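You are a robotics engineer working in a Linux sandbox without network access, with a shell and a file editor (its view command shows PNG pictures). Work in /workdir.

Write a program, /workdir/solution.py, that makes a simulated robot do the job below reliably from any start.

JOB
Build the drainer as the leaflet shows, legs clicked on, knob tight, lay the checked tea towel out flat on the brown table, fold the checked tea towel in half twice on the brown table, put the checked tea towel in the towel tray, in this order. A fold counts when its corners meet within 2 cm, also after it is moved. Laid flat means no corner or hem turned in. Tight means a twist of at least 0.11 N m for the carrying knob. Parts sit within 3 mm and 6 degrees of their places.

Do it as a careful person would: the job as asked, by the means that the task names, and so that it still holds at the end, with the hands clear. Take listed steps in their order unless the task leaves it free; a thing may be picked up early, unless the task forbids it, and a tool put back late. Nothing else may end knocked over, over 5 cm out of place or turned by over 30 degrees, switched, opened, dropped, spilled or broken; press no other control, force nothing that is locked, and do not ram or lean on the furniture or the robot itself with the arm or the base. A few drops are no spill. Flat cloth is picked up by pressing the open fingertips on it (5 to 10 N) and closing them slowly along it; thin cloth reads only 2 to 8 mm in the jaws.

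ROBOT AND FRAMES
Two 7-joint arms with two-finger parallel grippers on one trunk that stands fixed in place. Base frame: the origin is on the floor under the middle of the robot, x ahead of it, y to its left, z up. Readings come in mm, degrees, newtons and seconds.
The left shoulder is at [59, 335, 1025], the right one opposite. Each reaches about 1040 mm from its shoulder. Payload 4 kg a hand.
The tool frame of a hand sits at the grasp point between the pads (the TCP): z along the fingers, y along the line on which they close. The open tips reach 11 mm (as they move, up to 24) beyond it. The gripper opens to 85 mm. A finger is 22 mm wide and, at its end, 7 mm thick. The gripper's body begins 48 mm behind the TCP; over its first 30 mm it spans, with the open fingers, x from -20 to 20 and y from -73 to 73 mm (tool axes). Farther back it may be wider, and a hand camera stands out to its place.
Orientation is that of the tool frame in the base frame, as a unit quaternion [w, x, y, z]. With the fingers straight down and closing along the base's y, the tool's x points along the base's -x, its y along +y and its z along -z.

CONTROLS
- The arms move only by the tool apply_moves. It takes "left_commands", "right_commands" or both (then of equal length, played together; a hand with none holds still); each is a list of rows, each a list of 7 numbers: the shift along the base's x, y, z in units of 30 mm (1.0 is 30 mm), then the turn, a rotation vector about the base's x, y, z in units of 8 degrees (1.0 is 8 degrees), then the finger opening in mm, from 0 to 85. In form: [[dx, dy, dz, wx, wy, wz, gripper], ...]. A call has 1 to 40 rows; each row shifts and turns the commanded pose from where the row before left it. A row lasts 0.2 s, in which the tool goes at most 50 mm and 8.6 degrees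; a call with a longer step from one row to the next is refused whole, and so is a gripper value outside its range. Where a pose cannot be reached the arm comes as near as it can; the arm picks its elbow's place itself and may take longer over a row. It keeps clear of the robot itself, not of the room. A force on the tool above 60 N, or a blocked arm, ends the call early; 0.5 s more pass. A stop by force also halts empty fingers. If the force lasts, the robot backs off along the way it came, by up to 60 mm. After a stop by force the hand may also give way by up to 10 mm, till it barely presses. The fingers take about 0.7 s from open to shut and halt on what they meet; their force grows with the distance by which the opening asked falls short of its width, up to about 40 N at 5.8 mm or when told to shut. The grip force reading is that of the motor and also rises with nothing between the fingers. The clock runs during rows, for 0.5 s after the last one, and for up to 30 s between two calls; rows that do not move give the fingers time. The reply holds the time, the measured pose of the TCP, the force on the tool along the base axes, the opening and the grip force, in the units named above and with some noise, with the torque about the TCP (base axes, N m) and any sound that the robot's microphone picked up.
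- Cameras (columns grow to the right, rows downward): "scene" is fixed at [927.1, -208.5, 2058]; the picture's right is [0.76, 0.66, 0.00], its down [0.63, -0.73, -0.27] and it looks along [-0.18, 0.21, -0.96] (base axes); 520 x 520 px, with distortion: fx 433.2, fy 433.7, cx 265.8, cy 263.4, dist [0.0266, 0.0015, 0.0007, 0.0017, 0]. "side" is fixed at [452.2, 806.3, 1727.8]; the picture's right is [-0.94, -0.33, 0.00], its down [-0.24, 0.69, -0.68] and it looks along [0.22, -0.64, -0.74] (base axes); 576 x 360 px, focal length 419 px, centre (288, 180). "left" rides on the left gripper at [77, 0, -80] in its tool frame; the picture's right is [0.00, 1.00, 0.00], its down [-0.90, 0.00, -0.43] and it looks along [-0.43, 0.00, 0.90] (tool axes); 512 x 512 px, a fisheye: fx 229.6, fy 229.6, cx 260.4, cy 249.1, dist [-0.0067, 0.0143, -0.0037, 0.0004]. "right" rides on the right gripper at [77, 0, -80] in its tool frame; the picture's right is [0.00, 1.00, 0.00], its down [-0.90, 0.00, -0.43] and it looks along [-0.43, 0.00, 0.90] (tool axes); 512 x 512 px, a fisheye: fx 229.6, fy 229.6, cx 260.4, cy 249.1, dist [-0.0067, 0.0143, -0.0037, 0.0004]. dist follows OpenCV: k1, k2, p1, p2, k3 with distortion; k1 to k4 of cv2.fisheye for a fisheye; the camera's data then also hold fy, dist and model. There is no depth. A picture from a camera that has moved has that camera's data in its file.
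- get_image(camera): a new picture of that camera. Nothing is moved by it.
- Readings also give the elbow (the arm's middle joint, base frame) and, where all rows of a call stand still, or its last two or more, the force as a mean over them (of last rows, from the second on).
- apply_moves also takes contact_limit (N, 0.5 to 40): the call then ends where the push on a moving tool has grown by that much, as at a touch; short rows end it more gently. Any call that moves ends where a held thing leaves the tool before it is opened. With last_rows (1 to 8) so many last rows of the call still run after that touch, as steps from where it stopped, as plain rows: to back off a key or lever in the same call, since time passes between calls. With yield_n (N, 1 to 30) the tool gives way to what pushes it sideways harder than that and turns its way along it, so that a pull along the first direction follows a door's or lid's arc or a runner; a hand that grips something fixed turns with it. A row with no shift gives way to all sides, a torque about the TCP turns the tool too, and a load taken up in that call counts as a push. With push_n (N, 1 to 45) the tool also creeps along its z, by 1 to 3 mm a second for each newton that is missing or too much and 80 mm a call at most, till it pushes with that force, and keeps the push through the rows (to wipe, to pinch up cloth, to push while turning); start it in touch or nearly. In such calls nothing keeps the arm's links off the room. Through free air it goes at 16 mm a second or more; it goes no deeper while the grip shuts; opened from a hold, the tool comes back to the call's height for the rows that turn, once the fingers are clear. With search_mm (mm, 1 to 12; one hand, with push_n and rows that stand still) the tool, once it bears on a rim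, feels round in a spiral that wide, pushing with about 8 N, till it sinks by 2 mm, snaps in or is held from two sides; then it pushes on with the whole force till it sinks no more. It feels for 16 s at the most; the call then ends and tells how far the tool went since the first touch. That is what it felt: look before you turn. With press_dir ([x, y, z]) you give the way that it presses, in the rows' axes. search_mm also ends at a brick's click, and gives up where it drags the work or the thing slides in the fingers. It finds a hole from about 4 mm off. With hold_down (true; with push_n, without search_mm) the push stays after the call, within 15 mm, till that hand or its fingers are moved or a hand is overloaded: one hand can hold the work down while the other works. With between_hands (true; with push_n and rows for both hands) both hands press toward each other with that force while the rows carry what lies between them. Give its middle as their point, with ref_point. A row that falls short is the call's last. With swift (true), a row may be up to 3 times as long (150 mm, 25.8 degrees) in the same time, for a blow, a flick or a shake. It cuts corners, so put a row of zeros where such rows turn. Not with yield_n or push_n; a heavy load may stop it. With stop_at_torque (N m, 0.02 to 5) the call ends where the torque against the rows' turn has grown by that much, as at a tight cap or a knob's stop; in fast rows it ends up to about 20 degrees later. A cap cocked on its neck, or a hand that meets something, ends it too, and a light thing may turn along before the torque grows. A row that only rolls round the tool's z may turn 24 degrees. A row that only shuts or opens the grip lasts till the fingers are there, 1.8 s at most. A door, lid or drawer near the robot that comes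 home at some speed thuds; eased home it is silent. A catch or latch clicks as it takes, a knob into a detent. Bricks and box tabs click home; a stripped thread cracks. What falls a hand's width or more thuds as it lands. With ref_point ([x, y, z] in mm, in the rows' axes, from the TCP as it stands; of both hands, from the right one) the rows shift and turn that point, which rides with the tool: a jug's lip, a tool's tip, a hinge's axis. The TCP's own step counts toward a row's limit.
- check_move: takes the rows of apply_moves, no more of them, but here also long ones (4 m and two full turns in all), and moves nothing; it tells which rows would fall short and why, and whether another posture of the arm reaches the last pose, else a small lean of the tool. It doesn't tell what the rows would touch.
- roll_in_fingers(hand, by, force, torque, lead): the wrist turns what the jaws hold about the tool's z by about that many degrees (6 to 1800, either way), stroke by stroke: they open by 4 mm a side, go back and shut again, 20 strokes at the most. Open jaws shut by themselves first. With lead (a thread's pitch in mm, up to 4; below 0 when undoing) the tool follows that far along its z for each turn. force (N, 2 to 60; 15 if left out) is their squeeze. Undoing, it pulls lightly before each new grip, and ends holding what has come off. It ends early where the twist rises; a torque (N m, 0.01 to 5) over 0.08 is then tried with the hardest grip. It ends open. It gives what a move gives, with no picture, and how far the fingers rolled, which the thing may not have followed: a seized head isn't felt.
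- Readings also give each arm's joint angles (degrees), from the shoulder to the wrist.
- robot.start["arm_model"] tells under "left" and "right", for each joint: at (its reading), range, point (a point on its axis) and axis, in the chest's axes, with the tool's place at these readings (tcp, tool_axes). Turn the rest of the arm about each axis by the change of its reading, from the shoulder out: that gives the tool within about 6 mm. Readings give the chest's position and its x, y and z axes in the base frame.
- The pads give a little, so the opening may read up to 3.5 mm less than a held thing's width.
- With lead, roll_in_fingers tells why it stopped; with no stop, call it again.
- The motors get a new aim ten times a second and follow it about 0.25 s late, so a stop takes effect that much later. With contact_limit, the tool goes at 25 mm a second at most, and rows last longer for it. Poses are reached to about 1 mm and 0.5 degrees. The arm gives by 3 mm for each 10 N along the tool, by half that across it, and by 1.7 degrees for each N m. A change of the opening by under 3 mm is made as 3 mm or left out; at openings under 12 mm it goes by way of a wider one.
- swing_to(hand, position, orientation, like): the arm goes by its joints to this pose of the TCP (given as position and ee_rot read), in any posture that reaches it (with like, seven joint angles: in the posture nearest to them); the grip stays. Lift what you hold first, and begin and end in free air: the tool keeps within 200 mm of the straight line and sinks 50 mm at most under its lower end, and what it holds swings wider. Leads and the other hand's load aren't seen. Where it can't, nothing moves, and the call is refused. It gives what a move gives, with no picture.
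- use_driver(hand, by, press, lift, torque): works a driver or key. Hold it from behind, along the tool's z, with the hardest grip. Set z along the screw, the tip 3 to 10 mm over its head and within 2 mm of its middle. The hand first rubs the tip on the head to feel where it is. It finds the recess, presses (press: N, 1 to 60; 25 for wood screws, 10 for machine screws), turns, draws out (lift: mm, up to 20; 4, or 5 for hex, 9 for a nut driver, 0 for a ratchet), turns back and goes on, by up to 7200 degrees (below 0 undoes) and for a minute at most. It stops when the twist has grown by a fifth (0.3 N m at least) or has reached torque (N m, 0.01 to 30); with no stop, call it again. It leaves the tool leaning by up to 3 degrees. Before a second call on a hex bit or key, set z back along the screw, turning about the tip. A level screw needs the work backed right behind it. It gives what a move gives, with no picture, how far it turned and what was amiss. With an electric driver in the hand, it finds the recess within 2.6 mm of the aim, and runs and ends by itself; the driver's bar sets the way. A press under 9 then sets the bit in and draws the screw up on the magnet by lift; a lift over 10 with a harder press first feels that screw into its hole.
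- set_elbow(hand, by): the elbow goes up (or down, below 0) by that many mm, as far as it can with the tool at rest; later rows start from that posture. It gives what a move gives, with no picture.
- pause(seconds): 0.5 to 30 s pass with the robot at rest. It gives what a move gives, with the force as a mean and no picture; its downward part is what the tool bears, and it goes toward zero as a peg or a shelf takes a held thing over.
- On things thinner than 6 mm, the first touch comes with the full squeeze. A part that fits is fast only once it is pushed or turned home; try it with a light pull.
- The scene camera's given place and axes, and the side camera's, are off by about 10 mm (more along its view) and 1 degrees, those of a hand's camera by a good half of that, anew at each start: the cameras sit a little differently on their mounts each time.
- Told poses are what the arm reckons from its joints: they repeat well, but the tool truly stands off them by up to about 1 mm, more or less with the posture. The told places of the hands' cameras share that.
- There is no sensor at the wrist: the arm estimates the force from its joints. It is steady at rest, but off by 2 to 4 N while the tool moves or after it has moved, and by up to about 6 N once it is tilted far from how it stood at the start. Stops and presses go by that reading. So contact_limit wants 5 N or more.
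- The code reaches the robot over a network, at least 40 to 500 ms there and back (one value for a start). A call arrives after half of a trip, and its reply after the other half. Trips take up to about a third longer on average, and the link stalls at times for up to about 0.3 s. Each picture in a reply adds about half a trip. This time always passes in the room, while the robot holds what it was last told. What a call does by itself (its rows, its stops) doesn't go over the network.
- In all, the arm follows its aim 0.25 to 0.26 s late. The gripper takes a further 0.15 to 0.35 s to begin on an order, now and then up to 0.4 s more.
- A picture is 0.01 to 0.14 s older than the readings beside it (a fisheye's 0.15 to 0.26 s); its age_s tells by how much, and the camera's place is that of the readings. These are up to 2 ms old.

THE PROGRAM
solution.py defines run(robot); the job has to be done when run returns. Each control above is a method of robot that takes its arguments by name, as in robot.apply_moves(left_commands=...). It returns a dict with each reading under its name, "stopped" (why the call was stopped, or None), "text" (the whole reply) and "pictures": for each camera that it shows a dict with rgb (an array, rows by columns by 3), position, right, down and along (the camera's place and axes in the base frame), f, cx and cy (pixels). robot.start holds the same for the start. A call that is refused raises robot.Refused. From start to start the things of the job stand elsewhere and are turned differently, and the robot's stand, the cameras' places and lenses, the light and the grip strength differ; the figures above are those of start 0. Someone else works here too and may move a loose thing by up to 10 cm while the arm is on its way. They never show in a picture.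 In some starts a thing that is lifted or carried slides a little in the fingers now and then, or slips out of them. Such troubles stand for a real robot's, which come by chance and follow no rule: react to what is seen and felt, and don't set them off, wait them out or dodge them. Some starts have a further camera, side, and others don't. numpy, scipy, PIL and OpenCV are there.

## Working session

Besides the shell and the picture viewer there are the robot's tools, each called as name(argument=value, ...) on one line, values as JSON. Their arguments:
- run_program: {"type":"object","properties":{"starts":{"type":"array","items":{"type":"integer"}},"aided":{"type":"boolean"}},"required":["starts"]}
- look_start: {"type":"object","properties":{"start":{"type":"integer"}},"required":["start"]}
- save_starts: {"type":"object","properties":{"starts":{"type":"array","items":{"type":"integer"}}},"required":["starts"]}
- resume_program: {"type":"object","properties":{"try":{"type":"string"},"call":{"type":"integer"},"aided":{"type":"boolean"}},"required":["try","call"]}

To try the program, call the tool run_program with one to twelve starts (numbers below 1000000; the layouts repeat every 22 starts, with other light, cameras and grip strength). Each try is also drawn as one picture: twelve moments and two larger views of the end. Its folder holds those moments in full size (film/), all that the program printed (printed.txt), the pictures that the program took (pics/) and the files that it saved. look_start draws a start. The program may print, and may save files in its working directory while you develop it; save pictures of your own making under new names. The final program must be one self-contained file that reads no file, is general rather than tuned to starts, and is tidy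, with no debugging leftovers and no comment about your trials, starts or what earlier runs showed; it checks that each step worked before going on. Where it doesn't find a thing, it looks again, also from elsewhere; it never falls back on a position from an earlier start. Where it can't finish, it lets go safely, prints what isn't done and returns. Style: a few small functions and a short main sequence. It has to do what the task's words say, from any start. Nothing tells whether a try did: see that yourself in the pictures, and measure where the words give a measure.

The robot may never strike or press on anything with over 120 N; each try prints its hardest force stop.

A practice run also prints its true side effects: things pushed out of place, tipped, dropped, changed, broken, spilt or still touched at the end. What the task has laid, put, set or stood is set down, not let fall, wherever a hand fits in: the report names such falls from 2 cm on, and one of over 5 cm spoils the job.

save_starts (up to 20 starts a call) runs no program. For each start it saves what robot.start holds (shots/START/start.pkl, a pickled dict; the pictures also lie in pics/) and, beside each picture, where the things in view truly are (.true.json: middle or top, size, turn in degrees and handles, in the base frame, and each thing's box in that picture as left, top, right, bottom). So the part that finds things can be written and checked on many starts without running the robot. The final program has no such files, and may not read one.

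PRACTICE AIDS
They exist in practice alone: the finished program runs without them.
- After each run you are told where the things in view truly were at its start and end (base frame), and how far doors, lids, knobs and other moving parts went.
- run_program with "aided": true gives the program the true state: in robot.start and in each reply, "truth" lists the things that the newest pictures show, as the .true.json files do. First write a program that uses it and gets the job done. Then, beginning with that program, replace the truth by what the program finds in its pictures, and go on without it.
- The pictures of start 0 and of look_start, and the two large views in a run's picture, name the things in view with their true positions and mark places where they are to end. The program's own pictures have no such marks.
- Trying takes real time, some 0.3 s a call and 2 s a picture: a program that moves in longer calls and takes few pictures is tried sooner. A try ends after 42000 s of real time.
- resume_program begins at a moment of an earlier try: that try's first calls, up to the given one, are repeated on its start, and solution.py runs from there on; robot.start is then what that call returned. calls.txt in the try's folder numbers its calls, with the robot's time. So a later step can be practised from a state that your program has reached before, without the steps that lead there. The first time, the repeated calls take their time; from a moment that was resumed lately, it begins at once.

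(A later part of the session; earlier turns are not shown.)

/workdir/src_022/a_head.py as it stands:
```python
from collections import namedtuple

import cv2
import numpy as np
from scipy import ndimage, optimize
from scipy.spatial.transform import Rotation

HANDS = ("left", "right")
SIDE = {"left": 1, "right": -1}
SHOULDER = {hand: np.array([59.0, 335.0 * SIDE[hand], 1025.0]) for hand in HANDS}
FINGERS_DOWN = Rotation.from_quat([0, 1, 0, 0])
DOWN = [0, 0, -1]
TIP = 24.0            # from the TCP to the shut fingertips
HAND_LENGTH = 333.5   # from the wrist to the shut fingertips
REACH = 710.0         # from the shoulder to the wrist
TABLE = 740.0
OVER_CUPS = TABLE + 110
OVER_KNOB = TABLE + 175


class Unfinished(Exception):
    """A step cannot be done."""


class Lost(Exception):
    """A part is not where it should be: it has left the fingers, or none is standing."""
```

```bash
cd /workdir; cat src/f_cloth.py
```

```text
# ---------------------------------------------------------------- seeing the towel
# A cover marks the spots of the table's plan that the towel lies on.

TOWEL = np.array([512.0, 369.0])
PACKET = np.array([251.0, 184.0])
SHARP = 0.348      # the most bluntness of a corner that lies flat
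HALF_SPAN = 66.0   # from the middle of the folded towel's end to each hand that holds it
LAY_AWAY = [(-45, 410, 10), (-45, 300, 10), (0, 210, 10), (220, 70, 15), (345, 20, 24), (378, 8, 24)]   # for carry_between
LAY_NEAR = [(400, 430, 55), (380, 380, 52), (360, 340, 48), (100, 90, 25), (5, 14, 20)]
DRAG_NEAR = [(400, 430, 55), (380, 380, 52), (300, 340, 42), (100, 130, 25), (5, 35, 15), (-65, 10, 0)]
LANDING = [(93, 105, 58), (43, 58, 62)]   # for carry_end
PLAN = grid((440, -600), (1100, 600), TABLE, 2)
SPOTS = PLAN[..., :2]
TABLE_EDGE = Slab("table's edge", "wood", lambda eye: pieces(np.linspace((0, 150, 0), (0, -150, 0), 21)), *[None] * 4)
Layout = namedtuple("Layout", "edge lane free tray drainer")


def lay_of_the_land(arms, drainer):
    """The table's near edge, the middle of the lane between tray and drainer, where a hand has room, and those two."""
    park(arms, "left")
    tray = calibrate(arms, "right", TRAY)
    right = placed(tray, [(x, TRAY.size[1] / 2, 0) for x in np.array([-0.5, 0.5]) * TRAY.size[0]])[:, 1].max()
    left = placed(drainer, np.array(PEGS) * 82 / 68)[:, 1].min()
    lane = min((left + right) / 2, right + 300)
    for y in (0, -60, 60):
        arms.move({"right": view_pose("right", lane + y)})
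        edge, share = fit(arms.picture("right"), TABLE_EDGE, [500, lane + y, TABLE, 0, 0, 0], [0], (14, 5, 2))
        if share > 0.4:
            free = beside(drainer, PLAN, 68) & (np.abs(outside(tray, PLAN)) > 30)
            return Layout(edge[0], lane, free & (SPOTS[..., 0] > edge[0] + 12) & (SPOTS[..., 0] < 895), tray, drainer)
    raise Unfinished("the table's edge is not to be found")


def outside(tray, points):
    """How far points lie outside the tray's rim."""
    return (np.abs((points - tray[:3]) @ stance(tray))[..., :2] - np.divide(TRAY.size, 2)).max(-1)


def view_pose(hand, y, x=555.0):
    return pose_of(hand, (x, y), TABLE + 256, 0, (10, 0))


def overhead(arms, hand):
    return in_reach(hand, raised(arms.aim[hand], OVER_KNOB + 10))


def park_pose(hand):
    return view_pose(hand, 400 * SIDE[hand], 520)


def ready_pose(hand):
    return end_grip(hand, (530, 0, 0), 0, 260, 50, 130)


def park(arms, hand):
    """Take a hand out of the way, its wrist bent down."""
    if arms.reply[hand + "_joint angles"][5] < -20:
        arms.move({hand: [raised(arms.aim[hand], TABLE + 220), ready_pose(hand)]}, 85)
        arms.lift_elbow(hand)
        arms.swing(hand, park_pose(hand), WRIST_DOWN)
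    arms.move({hand: [overhead(arms, hand), park_pose(hand)]}, 85)


def cover_seen(arms, hands, y, height):
    """The towel's cover as the first hand sees it left of `y`, and the last one right of it."""
    pics = [arms.picture(hand) for hand in hands]
    red, white = (np.where(SPOTS[..., 1] > y, *(sample(p, p[tint], PLAN + [0, 0, height]) for p in (pics[0], pics[-1]))) > least
                  for tint, least in (("red", 0.3), ("white", 0.45)))
    body = cv2.morphologyEx(cv2.morphologyEx(np.uint8(red), cv2.MORPH_OPEN, disc(1)), cv2.MORPH_CLOSE, disc(7))
    body = cv2.morphologyEx(body | white & cv2.dilate(body, disc(4)), cv2.MORPH_CLOSE, disc(3))
    labels = ndimage.label(ndimage.binary_fill_holes(body))[0]
    return labels == 1 + np.bincount(labels.ravel(), minlength=2)[1:].argmax()


def survey(arms, views, height=2):
    """The towel's cover; `views` gives the y from which each hand looks."""
    for x in (555, 680, 500):
        arms.move({h: [overhead(arms, h), view_pose(h, y, x)] for h, y in views.items()}, 85)
        cover = cover_seen(arms, views, np.mean(list(views.values())), height)
        if cover.sum() > 1500:
            return cover
    raise Unfinished("the towel is not to be found")


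def survey_lane(arms, layout):
    return survey(arms, {hand: layout.lane + 150 * SIDE[hand] for hand in HANDS})


def heading_of(cover):
    """The bearing across the cover's longer side."""
    _, sides, angle = cv2.minAreaRect(SPOTS[cover].astype(np.float32))
    return wrap(angle + 90 * (sides[0] > sides[1]), 180)


def corners_of(cover, heading):
    """Far left, near left, near right and far right, as seen along `heading`."""
    points = SPOTS[cover]
    return np.array([points[np.argmax(points @ unit(heading + turn))] for turn in (45, 135, -135, -45)])


def share_of(cover, size):
    return 4 * cover.sum() / np.prod(size)


def bluntness(cover, corners):
    """The largest share of a disc round one of these corners that the towel covers: about 0.3 if none is turned in."""
    return max(cover[np.linalg.norm(SPOTS - corner, axis=-1) < 28].mean() for corner in corners)


def is_rectangle(cover, size, slack, rounding=8):
    """Whether the cover is a full rectangle with sides within `slack` of this size, or shorter by a fold's rounding."""
    corners = corners_of(cover, heading_of(cover))
    excess = np.linalg.norm(corners - np.roll(corners, 1, axis=0), axis=1) - np.tile(size, 2)
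    return -slack - rounding < excess.min() and excess.max() < slack and share_of(cover, size) > 1 - slack / size[1]


def is_flat(cover, leniency):
    """Whether the towel shows its whole size, with sharp corners."""
    corners = corners_of(cover, heading_of(cover))
    return is_rectangle(cover, TOWEL, 13 + leniency / 3, 0) and bluntness(cover, corners) < SHARP + leniency / 600


def is_far_hem_flat(cover):
    corners = corners_of(cover, heading_of(cover))[[0, 3]]
    return np.linalg.norm(np.subtract(*corners)) > TOWEL[0] - 10 and bluntness(cover, corners) < SHARP


# ---------------------------------------------------------------- handling cloth

def on_table(hand, xy, heading, lean=0.0):
    """The pose, leaning no more than it has to, in which the shut fingertips touch the table."""
    towards = heading + 180 * (unit(heading) @ (xy - SHOULDER[hand][:2]) < 0)
    pose = pose_of(hand, xy, TABLE, heading, lean * unit(towards), towards)
    return shifted(pose, z=11 * np.sin(np.radians(np.linalg.norm(pose[4:]))))


def touch_down(arms, poses, opening):
    poses = {hand: shifted(pose, z=3 - tip_loss(opening)) for hand, pose in poses.items()}
    arms.move({h: [raised(arms.aim[h], TABLE + 60), shifted(p, z=70), shifted(p, z=22)] for h, p in poses.items()}, opening)
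    arms.move(poses, step=5, contact_limit=8)


def lift(arms, hands, height=70):
    arms.move({hand: [shifted(arms.aim[hand], z=15), shifted(arms.aim[hand], z=height)] for hand in hands}, step=30)


def let_go(arms, hands, opening):
    arms.fingers(hands, [opening])
    lift(arms, hands)


def gripping(arms):
    return [hand for hand in HANDS if arms.opening[hand] == 0 and arms.width(hand) > 0.25]


def tighten(arms, hands=HANDS, **options):
    """Fingers that have halted on the cloth with little force are told anew to shut."""
    for _ in range(2):
        slack = [h for h in gripping(arms) if h in hands and arms.width(h) > 2.6 and arms.reply[h + "_finger_force"] < 14]
        if slack:
            arms.fingers(slack, [3.2, 0], **options)


def gather(arms, poses, opening):
    """Press the open fingertips on the cloth, shut them slowly along it and lift a little."""
    touch_down(arms, poses, opening)
    closing = np.linspace(opening, 0, 4 + int(opening / 12))
    arms.fingers(poses, [opening] * 2 + [*closing, 0], push_n=8, press_dir=DOWN)
    tighten(arms, poses, push_n=8, press_dir=DOWN)
    arms.move({hand: shifted(arms.aim[hand], z=20) for hand in poses}, step=10)
    tighten(arms)


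def stroke(arms, ways, opening):
    """Open the fingers with their tips pressed on the cloth, which draws it flat, while each hand goes its level way."""
    def pose(hand, width):
        longer = turn_of(arms.aim[hand]).apply([0, 0, tip_loss(width)])
        return shifted(arms.aim[hand], *longer + np.r_[ways[hand], 0] * width / opening)

    arms.fingers(ways, [0] * 2, push_n=7, press_dir=DOWN)
    widths = [*np.linspace(0, opening, 2 + opening // 10)[1:], opening]
    arms.play({hand: [(pose(hand, width), width) for width in widths] for hand in ways}, push_n=7, press_dir=DOWN)
    lift(arms, ways)


def put_back(arms, hands, opening):
    """Let go of cloth that has only just been lifted, and undo the gathering."""
    if hands:
        arms.move({hand: shifted(arms.aim[hand], z=-17) for hand in hands})
        stroke(arms, dict.fromkeys(hands, (0, 0)), opening)


def pinch(arms, poses, middle, opening):
    """Take hold of one layer with each hand, or let go with all. A hand that misses or takes a wad tries again,
    wider and nearer the middle."""
    hands = list(poses)
    for width, thickest in ((opening, 3.0), (opening + 8, 4.2), (opening + 16, 30)):
        gather(arms, poses, width)
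        poses = {hand: in_reach(hand, shifted(pose, *6 * unit(bearing(middle - pose[:2]))), bearing(pose[4:]))
                 for hand, pose in poses.items() if not 1.3 < arms.width(hand) < thickest}
        if not poses:
            return True
        put_back(arms, poses, width)
    put_back(arms, [hand for hand in hands if hand not in poses], 40)
    return False


def press_and_slide(arms, paths, opening):
    """Move the cloth, with all its layers, under the fingertips; the paths have one pose per row."""
    touch_down(arms, {hand: path[0] for hand, path in paths.items()}, opening)
    arms.play({hand: [(arms.aim[hand] + pose - path[0], opening) for pose in [path[0]] * 2 + [*path, path[-1]]]
               for hand, path in paths.items()}, push_n=10, press_dir=DOWN)
    lift(arms, paths)


def string_out(arms, layout):
    """Put the towel back in the lane with whichever hand still has it."""
    holding = gripping(arms)
    if len(holding) == 2:
        arms.fingers(["left"], [40])
    for hand in holding[-1:]:
        park(arms, HANDS[hand == "left"])
        start = arms.aim[hand][0] - layout.edge, (arms.aim[hand][1] - layout.lane) * SIDE[hand], 400, 15
        way = [start, (start[0], -40, 400, 15), (290, -60, 400, 40), (250, 170, 15, 12)]
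        arms.move({hand: [pose_of(hand, (layout.edge + x, layout.lane + y * SIDE[hand]), TABLE + z, 0, (lean, 0))
                          for x, y, z, lean in way]}, step=30)
        let_go(arms, [hand], 40)


def carry_between(arms, layout, headings, way, width):
    """Take the towel, `width` between the hands, along rows of x from the table's edge, height and lean."""
    paths = {h: [pose_of(h, (layout.edge + x, layout.lane + SIDE[h] * width / 2), TABLE + z, headings[h], (lean, 0))
                 for x, z, lean in way] for h in HANDS}
    arms.move(paths, step=30)
    tighten(arms)
    return len(gripping(arms)) == 2


def apart(arms):
    return np.linalg.norm(arms.aim["left"][:2] - arms.aim["right"][:2])


def spread(arms, width, **options):
    arms.move({hand: shifted(arms.aim[hand], y=SIDE[hand] * (width - apart(arms)) / 2) for hand in HANDS}, **options)
    return apart(arms)


def stretch(arms, least):
    """Draw the hands apart until the cloth is taut, which a second pull confirms; gives the width to hold it at."""
    spread(arms, max(least, apart(arms) + 12), step=12)
    width = spread(arms, TOWEL[0], step=5, contact_limit=5)
    while width < TOWEL[0] - 100 and spread(arms, TOWEL[0], step=5, contact_limit=5) > width + 12:
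        width = apart(arms)
    return width - 6


# ---------------------------------------------------------------- laying the towel out

def best_spot(hand, cover, layout, merit, heading, margin=11):
    """The spot of most merit where both fingertips, closing across `heading`, are well on the cloth."""
    depth, across = 2 * ndimage.distance_transform_edt(cover), 10 * unit(heading + 90)
    fits = np.minimum(*(ndimage.shift(depth, s * across, order=1) for s in (1, -1))) >= margin
    fits &= layout.free & (np.linalg.norm(SPOTS - SHOULDER[hand][:2], axis=-1) < 890)
    if not fits.any():
        raise Unfinished("the towel lies where it cannot be pinched")
    return SPOTS[fits][np.argmax(merit[fits])]


def facing(hand, xy, wanted):
    """The heading nearest to the wanted one in which the hand reaches a spot without leaning far."""
    outward = bearing(xy - SHOULDER[hand][:2])
    return next((h for h in np.linspace(wanted, outward, 10) if -20 < on_table(hand, xy, h)[4:] @ unit(h) < 35), outward)


def take_hold(arms, layout, cover, poses, opening):
    """Pinch with both hands; where they would be in each other's way, one pinches first and leans aside."""
    middle, distance = SPOTS[cover].mean(0), np.linalg.norm(poses["left"][:2] - poses["right"][:2])
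    if distance > 220:
        return pinch(arms, poses, middle, opening)
    first, second = HANDS if beside(layout.drainer, shifted(poses["left"], y=150), 50) else HANDS[::-1]
    park(arms, second)
    if not pinch(arms, {first: poses[first]}, middle, 32):
        return False
    arms.move({first: np.r_[shifted(arms.aim[first], y=SIDE[first] * max(10, 135 - distance))[:5], -35 * SIDE[first]]})
    return pinch(arms, {second: poses[second]}, middle, opening)


def open_heap(arms, layout, cover):
    """Take a heap by its left tip and by the hem at its middle, untwist what is between and lay it down."""
    heading = heading_of(cover)
    along, depth = SPOTS @ unit(heading + 90), SPOTS @ unit(heading)
    middle = (along[cover].min() + along[cover].max()) / 2
    tip = best_spot("left", cover, layout, along - depth, heading - 15, 7)
    hem = best_spot("right", cover, layout, -depth - 3 * np.abs(along - middle - 2), heading, 8)
    poses = {"left": on_table("left", tip + 4 * unit(heading), heading - 15, 20), "right": on_table("right", hem, heading + 45, 12)}
    if take_hold(arms, layout, cover, poses, 36):
        draw_over_table(arms, layout, {"left": 0, "right": 135}, LAY_NEAR, 320)


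def lay_by_hem(arms, layout, cover, ahead, side):
    """Take the two corners that are far (side 1) or near (side -1) as seen along `ahead`, and lay the towel down."""
    poses, headings = {}, {}
    for hand in HANDS:
        merit = SPOTS @ (SIDE[hand] * unit(ahead + 90) + side * unit(ahead))
        heading = facing(hand, best_spot(hand, cover, layout, merit, ahead), ahead)
        spot = best_spot(hand, cover, layout, merit, heading) + 10 * unit(ahead) * (side < 0)
        poses[hand] = on_table(hand, spot, heading, 12)
        headings[hand] = heading - ahead
    course = LAY_AWAY if side > 0 else DRAG_NEAR if share_of(cover, TOWEL) > 0.85 else LAY_NEAR
    if take_hold(arms, layout, cover, poses, 32):
        draw_over_table(arms, layout, headings, course, apart(arms))


def draw_over_table(arms, layout, headings, course, span):
    """Hang the towel up taut and lay it down, the held hem leading: away over the table's edge, or towards the robot."""
    away = course is LAY_AWAY
    arms.move({hand: shifted(arms.aim[hand], y=SIDE[hand] * 30 * (apart(arms) < 170), z=60) for hand in HANDS})
    if len(gripping(arms)) < 2:
        arms.move({hand: shifted(arms.aim[hand], z=-60) for hand in HANDS})
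        return put_back(arms, HANDS, 40)
    if not carry_between(arms, layout, headings, [(140, 410, 20) if away else (260, 410, 35)], np.clip(span - 25, 185, 300)):
        return
    width = stretch(arms, span - 30)
    hang, *way = course
    if len(gripping(arms)) < 2 or not carry_between(arms, layout, headings, [hang], width):
        return
    arms.fingers(HANDS, [0] * 2)
    if carry_between(arms, layout, headings, way, width) and away:
        stroke(arms, {hand: (0, 20 * SIDE[hand]) for hand in HANDS}, 44)
    else:
        let_go(arms, HANDS, 30)


def iron(arms, cover):
    """Pin the towel inside each far corner with one finger, and stroke out over the corner with the other."""
    ahead, poses, ways = heading_of(cover), {}, {}
    for hand, rough in zip(HANDS, corners_of(cover, ahead)[[0, 3]]):
        axes, heading = np.array([unit(ahead), unit(ahead + 90 * SIDE[hand])]), ahead - 40 * SIDE[hand]
        corner = (SPOTS[cover & (np.linalg.norm(SPOTS - rough, axis=-1) < 90)] @ axes.T).max(0) @ axes
        corner = np.clip(corner, (0, -np.inf), (890, np.inf))
        ways[hand] = 40 * unit(heading + 90 * SIDE[hand])
        poses[hand] = shifted(on_table(hand, corner - 0.75 * ways[hand] + 8 * unit(heading), heading), *-ways[hand])
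    touch_down(arms, poses, 0.0)
    stroke(arms, ways, 80)


def fetch(arms, layout, cover):
    """Pinch, with the nearer hand, a towel that has come to lie outside the lane."""
    middle = SPOTS[cover].mean(0)
    hand = HANDS[int(middle[1] < layout.lane)]
    heading = bearing(middle - SHOULDER[hand][:2])
    spot = best_spot(hand, cover, layout, -np.linalg.norm(SPOTS - middle, axis=-1), heading)
    park(arms, HANDS[hand == "left"])
    pinch(arms, {hand: shifted(on_table(hand, spot, heading), z=5)}, middle, 40)


def lies_crosswise(cover):
    """Whether the towel's longer side clearly runs away from the robot."""
    deep, wide = (np.ptp(SPOTS[cover] @ unit(wrap(heading_of(cover), 90) + turn)) for turn in (0, 90))
    return deep > min(1.25 * wide, max(wide, TOWEL[1] + 20))


def next_step(cover, steps):
    """What a towel needs after these steps: to be ironed, or laid by its far or near hem, or turned by a side hem.
    Laying it by the far hem draws the near corners flat; a far corner that ironing does not open has to come near."""
    laid_out = steps[-1] in ("far", "iron")
    if lies_crosswise(cover):
        return "side"
    if laid_out and is_rectangle(cover, TOWEL, 40):
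        if is_far_hem_flat(cover) and steps[-3:] != ["far"] * 3:
            return "far"
        return "side" if steps[-1] == "iron" else "iron"
    if laid_out and len(steps) > 6 and "side" not in steps[-6:]:
        return "side"
    return "near" if laid_out or steps[-1] == "fetch" else "far"


def lay_flat(arms, layout, heaped):
    """Work on the towel, step by step, until it is flat; gives its cover."""
    steps = ["far"]
    for attempt in range(20):
        cover = survey_lane(arms, layout)
        heading = heading_of(cover)
        if is_flat(cover, attempt) and abs(heading) < 30 and SPOTS[cover][:, 0].min() > layout.edge - 8:
            return cover
        heaped = heaped and attempt < 3 and abs(heading) < 45 and share_of(cover, TOWEL) < 0.24
        stray = np.mean(layout.free[cover] & (outside(layout.tray, PLAN[cover]) > 0)) < 0.55
        steps.append("fetch" if stray else "open" if heaped else next_step(cover, steps))
        if stray:
            fetch(arms, layout, cover)
        elif heaped:
            open_heap(arms, layout, cover)
        elif steps[-1] == "iron":
            iron(arms, cover)
        elif lies_crosswise(cover):
            lay_by_hem(arms, layout, cover, wrap(heading + 20, 180) - 20, -1)
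        else:
            turn, side = {"far": (0, 1), "near": (0, -1), "side": (-90, -1)}[steps[-1]]
            lay_by_hem(arms, layout, cover, wrap(heading, 90) + turn, side)
        string_out(arms, layout)
    raise Unfinished("the towel does not come to lie flat")


# ---------------------------------------------------------------- folding the towel

def off_middle(arms, hand, inward):
    """How much more of the towel lies to one side of a hand that has pinched its end than to the other."""
    offsets = SPOTS[cover_seen(arms, [hand], 0, 2)] - arms.aim[hand][:2]
    aside = offsets[np.abs(offsets @ unit(inward) - 35) < 12] @ unit(inward + 90)
    return abs(aside.max(initial=0) + aside.min(initial=0))


def fold_lengthwise(arms, layout, cover):
    """Lift the flat towel by the ends of its long middle line and draw it back over the table's edge."""
    far_left, near_left, near_right, far_right = corners_of(cover, heading_of(cover))
    ends = {"left": (far_left + near_left) / 2, "right": (far_right + near_right) / 2}
    middle = (ends["left"] + ends["right"]) / 2
    inward = {hand: bearing(middle - end) for hand, end in ends.items()}
    poses = {hand: on_table(hand, ends[hand] + 13 * unit(inward[hand]), inward[hand]) for hand in HANDS}
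    way = [(180, 110, 0), (120, 220, 0), (-40, 220, 0), (-40, 90, 0), (20, 45, 0), (190, 20, 0), (205, 10, 0)]
    if not pinch(arms, poses, middle, 36):
        return
    if max(off_middle(arms, hand, inward[hand]) for hand in HANDS) > 19:
        put_back(arms, HANDS, 40)
    elif carry_between(arms, layout, {hand: -90 * SIDE[hand] for hand in HANDS}, way, apart(arms)):
        let_go(arms, HANDS, 16)
    string_out(arms, layout)


def turn_strip(arms, layout, cover):
    """Swing the strip a quarter round under the shut fingertips, so that its left end comes near the table's edge."""
    heading = heading_of(cover)
    start, goal = corners_of(cover, heading).mean(0), np.array([layout.edge + TOWEL[0] / 2 + 18, layout.lane - 30])

    def pose(hand, out, lean, towards, share):
        middle = start + (goal - start) * [np.sin(share * np.pi / 2), share ** 3]
        pose = pose_of(hand, middle + out * unit((heading - 90) * (1 - share)), TABLE, towards + 90 * share - 45,
                       lean * (0.3 + 0.7 * share) * unit(towards))
        return shifted(pose, z=13 * np.sin(np.radians(np.hypot(*pose[4:]))))

    press_and_slide(arms, {hand: [pose(hand, *role, share) for share in np.linspace(0, 1, 37)]
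                           for hand, *role in (("left", -180, 25, -30), ("right", 165, 42, 20))}, 0.0)


def near_hem(cover):
    """The middle of a folded towel's near end, reckoned from its open right side, and the bearing across that end."""
    heading = wrap(heading_of(cover), 90)
    ahead, aside = (SPOTS[cover] @ unit(heading + turn) for turn in (0, 90))
    middle = np.percentile(aside[ahead < ahead.min() + 60], 3) + 0.47 * PACKET[1]
    offsets = np.arange(-70, 71, 10)
    slope, end = np.polyfit(offsets, [ahead[np.abs(aside - middle - k) < 3].min(initial=ahead.min() + 40) for k in offsets], 1)
    return np.r_[end * unit(heading) + middle * unit(heading + 90), heading - np.degrees(slope)]


def jut_out(arms, layout, height):
    """Slide the folded towel until its near end juts squarely over the table's edge; gives that end."""
    park(arms, "left")
    aimed = False
    for _ in range(6):
        hem = near_hem(survey(arms, {"right": layout.lane - 50}, height))
        if aimed and hem[0] < layout.edge - 14:
            break
        aimed = hem[0] > layout.edge + 3 and abs(hem[2]) < 12
        goal, inside = (-28, 62) if aimed else (30, 200)
        goal = np.array([layout.edge + goal, np.clip(hem[1], layout.lane - 55, layout.lane - 5), 0])
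        way = np.linspace(hem, goal, min(36, 4 + int(np.abs((hem - goal) * (1, 1, 2)).max() / 7)))
        press_and_slide(arms, {"right": [shifted(on_table("right", h[:2] + inside * unit(h[2]), h[2]), z=height) for h in way]}, 85)
    return hem


def end_grip(hand, line, ahead, z, pitch, half_span=HALF_SPAN):
    """The pose of a hand that comes from the side and behind, with its jaws on the two faces of a hem along this line."""
    tip = placed(np.r_[line[:2], TABLE, line[2], 0, 0], [ahead, SIDE[hand] * half_span, z])
    turn = Rotation.from_euler("ZYZ", [line[2], pitch, -51 * SIDE[hand]], degrees=True)
    return posed(tip, turn * turn_of([0, 0, 0, 90 * SIDE[hand], 90, 0]), 70 * SIDE[hand])


def carry_end(arms, line, way, step=30):
    """Take the held end along rows of distance ahead of a line, height and pitch."""
    arms.move({hand: [end_grip(hand, line, *row) for row in way] for hand in HANDS}, step=step)
    tighten(arms)


def take_end(arms, layout, height):
    """Take the folded towel by both near corners, with all its layers, and lift them; gives the fingertips' line and the bite."""
    for _ in range(3):
        hem = jut_out(arms, layout, height)
        line = np.array([layout.edge - 6, hem[1], 0])
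        way = [(15, 90, 40, HALF_SPAN + 66), (-6, -8, 15, HALF_SPAN + 60), (0, -8, 15)]
        for hand in HANDS:
            park(arms, hand)
            arms.swing(hand, ready_pose(hand), WRIST_BACK)
        arms.move({hand: [end_grip(hand, line, *row) for row in way] for hand in HANDS}, 70)
        arms.play({hand: [(end_grip(hand, line, 0, min(height, 34 - 0.6 * w), 15), w) for w in (60, 50, 40, 25, 10, 0, 0)]
                   for hand in HANDS})
        tighten(arms)
        if len(gripping(arms)) == 2:
            carry_end(arms, line, [(2, 25, 25), (20, 110, 45), (20, 280, 50)])
            return line, np.clip(line - hem, (10, 0, -4), (25, 0, 4))
        arms.fingers(HANDS, [70])
        arms.move({hand: [end_grip(hand, line, *row) for row in way[::-1]] for hand in HANDS})
        park(arms, "right")
    raise Unfinished("the folded towel's end cannot be gripped")


def lay_end(arms, line, z):
    """Lay the held end down with the fingertips on a line, and let go; False if a hand had lost it."""
    carry_end(arms, line, [(0, z, 65)], 10)
    held = len(gripping(arms)) == 2
    let_go(arms, HANDS, 26)
    for hand in HANDS:
        park(arms, hand)
    return held


def fold_across(arms, layout):
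    """Hang the strip up by one end, draw its lower half on to the table and lay the held end back on the other."""
    edge, bite = take_end(arms, layout, 4)
    carry_end(arms, edge, [(-40, 525, 50), (-40, 400, 50)])
    carry_end(arms, edge, [(5, 290, 55), (150, 250, 55), (370, 250, 55), (285, 250, 55), (175, 140, 57)], 25)
    cover = cover_seen(arms, HANDS[::-1], edge[1], 3) & (SPOTS[..., 0] < edge[0] + 130)
    seen = cover.sum() > 500
    line = (near_hem(cover) if seen else edge + [50, 0, 0]) + bite
    for row in LANDING:
        for hand in HANDS:
            arms.lift_elbow(hand)
        carry_end(arms, line, [row], 15)
    return lay_end(arms, line, 15) and seen


def fold_twice(arms, layout, cover, slack):
    """Fold the flat towel in half twice; False if a fold does not come out even."""
    fold_lengthwise(arms, layout, cover)
    cover = survey_lane(arms, layout)
    if not is_rectangle(cover, TOWEL / [1, 2], slack):
        return False
    turn_strip(arms, layout, cover)
    return fold_across(arms, layout) and is_rectangle(survey(arms, {"right": layout.lane - 50}, 6), PACKET, slack)


# ---------------------------------------------------------------- putting the towel away

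def put_in_tray(arms, layout, slack):
    """Hang the folded towel over the tray's far end and lay it in; False if it does not come to lie there."""
    tray = locate(arms, "right", TRAY, layout.tray, OVER_KNOB + 60, 45.0)
    line = np.r_[placed(tray, [14 - TOWEL[0] / 4, 0, 0])[:2], tray[3]] + take_end(arms, layout, 6)[1]
    carry_end(arms, line, [(103, 310, 25), (211, 300, 15)])
    carry_end(arms, line, [(208, 240, 15), (163, 180, 25), (33, 55, 62)], 20)
    if not lay_end(arms, line, 26):
        return False
    tray = locate(arms, "right", TRAY, tray, OVER_KNOB + 60, 45.0)
    cover = survey(arms, {"right": tray[1]}, 10)
    return outside(tray, PLAN[cover]).max() < 5 and is_rectangle(cover, PACKET, slack)


def finish_towel(arms, drainer):
    layout = lay_of_the_land(arms, drainer)
    for attempt in range(4):
        cover = lay_flat(arms, layout, attempt == 0)
        slack = 15 + 2 * attempt
        if fold_twice(arms, layout, cover, slack) and put_in_tray(arms, layout, slack):
            return
    raise Unfinished("the towel does not come to lie evenly folded in the tray")
```

```bash
cd /workdir; cat dev/exp17.py; cat src/a_head.py src/b_motion.py src/z_main.py
```

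```text
_pinch = pinch
def pinch(arms, poses, middle, opening):
    f = STATE.pop('force', None)
    if f: h, dx, dy = f; poses = dict(poses, **{h: shifted(poses[h], -dx, -dy * SIDE[h])}) if h in poses else poses
    return _pinch(arms, poses, middle, opening)
def defects(cover):
    E = STATE['E'].copy(); E[:, 0] -= np.clip(740 - E[:, 2], 0, None); outs = [unit(wrap(heading_of(cover), 90) + a) for a in (45, 135, -135, -45)]
    I = [int(np.argmax(E[:, :2] @ o)) for o in outs]
    return [float((SPOTS[cover] @ o).max() - E[i, :2] @ o) for i, o in zip(I, outs)], float(np.linalg.norm(E[I[0]] - E[I[3]])), float(np.linalg.norm(E[I[1]] - E[I[2]]))
_draw = draw_over_table
def draw_over_table(arms, layout, headings, course, span):
    v = STATE.pop('variant', None)
    if v is None: return _draw(arms, layout, headings, course, span)
    if v == 'F0': return _draw(arms, layout, headings, DRAG_NEAR, span)
    arms.move({hand: shifted(arms.aim[hand], z=60) for hand in HANDS})
    if len(gripping(arms)) < 2:
        arms.move({hand: shifted(arms.aim[hand], z=-60) for hand in HANDS})
        return put_back(arms, HANDS, 40)
    if not carry_between(arms, layout, headings, [(140, 410, 20) if v == 'A' else (260, 410, 35)], np.clip(span - 25, 185, 300)): return
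    width = stretch(arms, span - 30); bad = STATE['bad']
    at = lambda h, x, z, lean, inward=0, tilt=0: pose_of(h, (layout.edge + x, layout.lane + SIDE[h] * (width / 2 - inward * (h == bad))), TABLE + z, headings[h], (lean, SIDE[bad] * tilt * (1 if h == bad else 0.5)))
    go = lambda way, **k: arms.move({h: [at(h, *r) for r in way] for h in HANDS}, **k)
    if len(gripping(arms)) < 2 or not carry_between(arms, layout, headings, [LAY_AWAY[0]] if v == 'A' else [(400, 430, 55), (400, 382, 52)], width): return
    arms.fingers(HANDS, [0] * 3)
    if v == 'F1':
        go([(385, 365, 51), (200, 285, 35), (60, 130, 22), (5, 45, 15), (-65, 10, 0)], step=48)
    elif v == 'F2':
        rows = [(310, 358, 44), (220, 290, 36), (135, 210, 28), (80, 145, 22), (45, 100, 18), (20, 65, 15), (0, 42, 12), (-25, 27, 8), (-50, 16, 3), (-65, 10, 0)]
        arms.play({h: [(at(h, *r), 0) for r in rows] for h in HANDS}, swift=True)
    else:
        go([(-45, 300, 10), (0, 210, 10), (200, 100, 15, 4, 20), (345, 80, 28, 8, 45), (378, 62, 34, 8, 45)], step=30)
        towel_truth(arms, 'tilted')
        go([(372, 28, 32, 26, 42), (365, 15, 28, 52, 25), (365, 8, 24, 62, 0)], step=12, turn=6)
        towel_truth(arms, 'landed')
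        if len(gripping(arms)) == 2: return stroke(arms, {hand: (0, (20 + 25 * (hand == bad)) * SIDE[hand]) for hand in HANDS}, 44)
    towel_truth(arms, 'landed')
    let_go(arms, HANDS, 30)
def iron_near(arms, cover):
    ahead, poses, ways = heading_of(cover), {}, {}
    for hand, rough in zip(HANDS, corners_of(cover, ahead)[[1, 2]]):
        axes, heading = np.array([-unit(ahead), unit(ahead + 90 * SIDE[hand])]), ahead + 40 * SIDE[hand]
        corner = (SPOTS[cover & (np.linalg.norm(SPOTS - rough, axis=-1) < 90)] @ axes.T).max(0) @ axes
        corner = np.clip(corner, (505, -np.inf), (890, np.inf))
        ways[hand] = 40 * unit(heading + 90 * SIDE[hand])
        poses[hand] = shifted(on_table(hand, corner - 0.75 * ways[hand] - 4 * unit(heading), heading), *-ways[hand])
    touch_down(arms, poses, 0.0)
    stroke(arms, ways, 80)
def trials(arms, layout, cover, n):
    def lay(side, tag):
        log('STEP', tag); lay_by_hem(arms, layout, cover, wrap(heading_of(cover), 90), side); string_out(arms, layout); STATE.pop('variant', None); STATE.pop('force', None)
        return seen()
    def seen():
        c = survey_lane(arms, layout); log('DEFECTS', *defects(c)); return c
    order = ['F0', 'F2', 'A', 'F1']; k = n; hand = HANDS[n // 4 % 2]
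    for cycle in range(12):
        d, far, near = defects(cover); tag = 'far'
        if max(d[0], d[3]) < 8 and far > 485:
            hand = HANDS[hand == 'left']; STATE['force'] = (hand, 0, [58, 48, 58][(cycle + n) % 3]); tag = 'forced-' + hand
        cover = lay(1, tag); d, far, near = defects(cover)
        if 8 < max(d[1], d[2]) < 50 and share_of(cover, TOWEL) > 0.85 and SPOTS[cover][:, 0].min() > 505:
            log('STEP', 'iron-near'); iron_near(arms, cover); cover = seen()
        if share_of(cover, TOWEL) < 0.65:
            cover = lay(-1, 'near')
        else:
            v = order[k % 4]; k += 1
            if v == 'A' and max(d[0], d[3]) < 8: v = order[k % 4]; k += 1
            STATE['bad'] = HANDS[d[3] > d[0]]; STATE['variant'] = v; cover = lay(1, v)
def run(robot):
    n = [2, 3, 4, 6, 8, 10, 12, 13, 15, 17, 18, 19].index(layout_no(robot))
    def body(arms):
        clear_table(arms)
        STATE['cap'] = arms.robot.t + 690
        layout = lay_of_the_land(arms, calibrate(arms, 'left', BASE))
        cover = survey_lane(arms, layout); open_heap(arms, layout, cover); string_out(arms, layout)
        trials(arms, layout, survey_lane(arms, layout), n)
    guarded(robot, body)
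from collections import namedtuple
from contextlib import suppress
from itertools import product

import cv2
import numpy as np
from scipy import ndimage, optimize
from scipy.spatial.transform import Rotation

HANDS = ("left", "right")
SIDE = {"left": 1, "right": -1}
SHOULDER = {hand: np.array([59.0, 335.0 * SIDE[hand], 1025.0]) for hand in HANDS}
FINGERS_DOWN = Rotation.from_quat([0, 1, 0, 0])
DOWN = [0, 0, -1]
TIP = 24.0            # from the TCP to the shut fingertips
HAND_LENGTH = 333.5   # from the wrist to the shut fingertips
REACH = 710.0         # from the shoulder to the wrist
WRIST_DOWN = [15, 22, 20, 90, -10, 68, 0]   # joint angles of two postures with the elbow up
WRIST_BACK = [-5, 25, 0, 112, 100, -60, 5]
TABLE = 740.0
OVER_CUPS = TABLE + 110
OVER_KNOB = TABLE + 175


class Unfinished(Exception):
    """A step cannot be done."""


class Missing(Unfinished):
    """A part is not to be found, neither standing nor fallen."""


class Lost(Exception):
    """A part is not where it should be: it has left the fingers, or none is standing."""


# ---------------------------------------------------------------- motion
# A pose holds the place of the shut fingertips, the hand's yaw, and its lean:
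# a level vector that points where the fingers point, as long as the angle.

def unit(degrees):
    return np.array([np.cos(np.radians(degrees)), np.sin(np.radians(degrees))])


def bearing(v):
    return np.degrees(np.arctan2(v[1], v[0]))


def wrap(degrees, period=360.0):
    return (degrees + period / 2) % period - period / 2


def leaning(lean):
    return Rotation.from_rotvec([lean[1], -lean[0], 0], degrees=True)


def turn_of(pose):
    return leaning(pose[4:6]) * Rotation.from_euler("z", pose[3], degrees=True) * FINGERS_DOWN


def posed(tip, turn, rough_yaw):
    """The pose with this turn; its yaw is the one within half a turn of `rough_yaw`."""
    along = turn.apply([0, 0, 1])
    lean = unit(bearing(along)) * np.degrees(np.arccos(np.clip(-along[2], -1, 1)))
    yaw = bearing((leaning(lean).inv() * turn).apply([-1, 0, 0]))
    return np.array([*tip, rough_yaw + wrap(yaw - rough_yaw), *lean])


def tip_loss(width):
    """How much shorter the fingers are at this opening."""
    return np.interp(width, [16, 34, 52, 85], [0, 1, 3.7, 13])


def shifted(pose, x=0.0, y=0.0, z=0.0):
    return pose + np.array([x, y, z, 0, 0, 0])


def raised(pose, z):
    return shifted(pose, z=max(0.0, z - pose[2]))


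def wrist_of(pose):
    return pose[:3] - turn_of(pose).apply([0, 0, HAND_LENGTH])


def reach_needed(hand, pose):
    return np.linalg.norm(wrist_of(pose) - SHOULDER[hand])


def in_reach(hand, pose, towards=None):
    """The pose, leaning on `towards` (or away from the shoulder) as far as it takes to reach it."""
    way = np.r_[0, 0, 0, 0, unit(bearing(pose[:2] - SHOULDER[hand][:2]) if towards is None else towards)]
    while reach_needed(hand, pose) > REACH and np.linalg.norm(pose[4:]) < 80:
        pose = pose + way
    return pose


def pose_of(hand, xy, z, heading=0.0, lean=(0.0, 0.0), towards=None):
    """A pose in reach with the hand's camera on the side of `heading`."""
    return in_reach(hand, np.array([xy[0], xy[1], z, heading + 180 * SIDE[hand], *lean], float), towards)


class Arms:
    """Plays paths of poses on the two arms and keeps the newest readings."""

    def __init__(self, robot):
        self.robot = robot
        self.carried = None   # the width of the part in the left hand
        self.opening = {h: float(np.clip(robot.start[h + "_width"], 0, 85)) for h in HANDS}
        self.aim = {h: np.zeros(6) for h in HANDS}
        self.mount = {h: np.zeros(6) for h in HANDS}
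        self.take_afresh(robot.start)

    def pose(self, hand):
        w, x, y, z = self.reply[hand + "_ee_rot"]
        turn = Rotation.from_quat([x, y, z, w])
        return posed(self.reply[hand + "_position"] + turn.apply([0, 0, TIP]), turn, self.aim[hand][3])

    def width(self, hand):
        return self.reply[hand + "_width"]

    def heard(self, sound):
        return any(line.startswith("heard") and sound in line for line in self.reply["text"].splitlines())

    def take(self, reply, exact=False):
        """Note a reply. After a plain move the aim is only nudged towards the noisy reading."""
        self.reply = reply
        for hand in HANDS:
            error = self.pose(hand) - self.aim[hand]
            self.aim[hand] += error * (0.3 if exact and np.abs(error).max() < 2.5 else 1.0)

    def take_afresh(self, reply):
        """Note a reply after any turn of the hands, both pointing down; the joints tell which way round they are wound."""
        for hand in HANDS:
            forearm = np.array(reply[hand + "_position"][:2]) - reply[hand + "_elbow"][:2]
            self.aim[hand][3] = bearing(forearm) + SIDE[hand] * (180 - reply[hand + "_joint angles"][6])
        self.take(reply)

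    def row(self, hand, pose, opening):
        before, after = turn_of(self.aim[hand]), turn_of(pose)
        shift = pose[:3] - self.aim[hand][:3] - after.apply([0, 0, TIP]) + before.apply([0, 0, TIP])
        turn = (after * before.inv()).as_rotvec(degrees=True)
        self.aim[hand], self.opening[hand] = np.array(pose, float), opening
        shift, turn = shift / max(1, np.linalg.norm(shift) / 49), turn / max(1, np.linalg.norm(turn) / 8.5)
        return [*map(float, shift / 30), *map(float, turn / 8), float(opening)]

    def play(self, tracks, **options):
        """Play one pose and opening per row for each hand; False if that was cut short."""
        for first in range(0, len(next(iter(tracks.values()))), 40):
            yaws = {hand: self.aim[hand][3] for hand in tracks}
            commands = {hand + "_commands": [self.row(hand, *step) for step in track[first:first + 40]]
                        for hand, track in tracks.items()}
            reply = self.robot.apply_moves(**commands, **options)
            for hand in tracks if reply["stopped"] else ():
                self.aim[hand][3] = (self.aim[hand][3] + yaws[hand]) / 2
            self.take(reply, exact=not reply["stopped"] and "push_n" not in options)
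            if self.carried and abs(self.width("left") - self.carried) > 4:
                self.carried = None
                raise Lost
            if reply["stopped"] or "out of reach" in reply["text"]:
                return False
        return True

    def move(self, paths, opening=None, step=45.0, turn=8.0, **options):
        """Move each hand in `paths` through its poses, the hands keeping pace with each other."""
        paths = {h: [self.aim[h], *np.atleast_2d(p)] for h, p in paths.items()}
        tracks = {h: [] for h in paths}
        for k in range(1, len(next(iter(paths.values())))):
            spans = [p[k] - p[k - 1] for p in paths.values()]
            rows = max(max(np.linalg.norm(s[:3]) / step, np.linalg.norm(s[3:]) / turn) for s in spans)
            shares = np.linspace(0, 1, max(1, int(np.ceil(rows))) + 1)[1:]
            for (hand, path), span in zip(paths.items(), spans):
                width = self.opening[hand] if opening is None else opening
                tracks[hand] += [(path[k - 1] + s * span, width) for s in shares]
        return self.play(tracks, **options)

    def swing(self, hand, pose, posture):
        """Go to a pose in free air: by the joints, to the posture nearest to the given one, or else straight."""
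        turn = turn_of(pose)
        try:
            reply = self.robot.swing_to(hand=hand, position=(pose[:3] - turn.apply([0, 0, TIP])).tolist(),
                                        orientation=np.roll(turn.as_quat(), 1).tolist(), like=posture)
        except self.robot.Refused:
            self.move({hand: pose})
        else:
            self.aim[hand] = pose.copy()
            self.take(reply)

    def lift_elbow(self, hand):
        self.take(self.robot.set_elbow(hand=hand, by=300), exact=True)

    def fingers(self, hands, openings, **options):
        """Stand still while the fingers go through these openings, one per row."""
        return self.play({h: [(self.aim[h].copy(), w) for w in openings] for h in hands}, **options)

    def picture(self, hand):
        self.robot.pause(seconds=0.5)
        pic = remounted(self.robot.get_image(camera=hand)["pictures"][hand], self.mount[hand])
        return dict(pic, **tints(pic))


# ---------------------------------------------------------------- the job

def clear_hands(arms):
    """Set down what a hand still holds, open both and take them out of the way."""
    arms.carried = None
    for hand in HANDS:
        if arms.opening[hand] == 0 and arms.width(hand) > 0.25:
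            pose = arms.aim[hand]
            arms.move({hand: np.r_[max(pose[0], 560), pose[1], TABLE + 10, pose[3:]]}, contact_limit=7)
            arms.fingers([hand], [min(85, arms.width(hand) + 16)])
        arms.move({hand: overhead(arms, hand)})
        park(arms, hand)


def run(robot):
    arms = Arms(robot)
    to_do = ["build the drainer", "lay the towel flat, fold it twice and put it in the tray"]
    try:
        for hand in HANDS:
            arms.swing(hand, park_pose(hand), WRIST_DOWN)
        drainer = build_drainer(arms)
        to_do.pop(0)
        finish_towel(arms, drainer)
        to_do.pop(0)
    except (Unfinished, robot.Refused) as trouble:
        print(f"Stopped, as {trouble}. Not done: {'; '.join(to_do)}.")
    clear_hands(arms)
```

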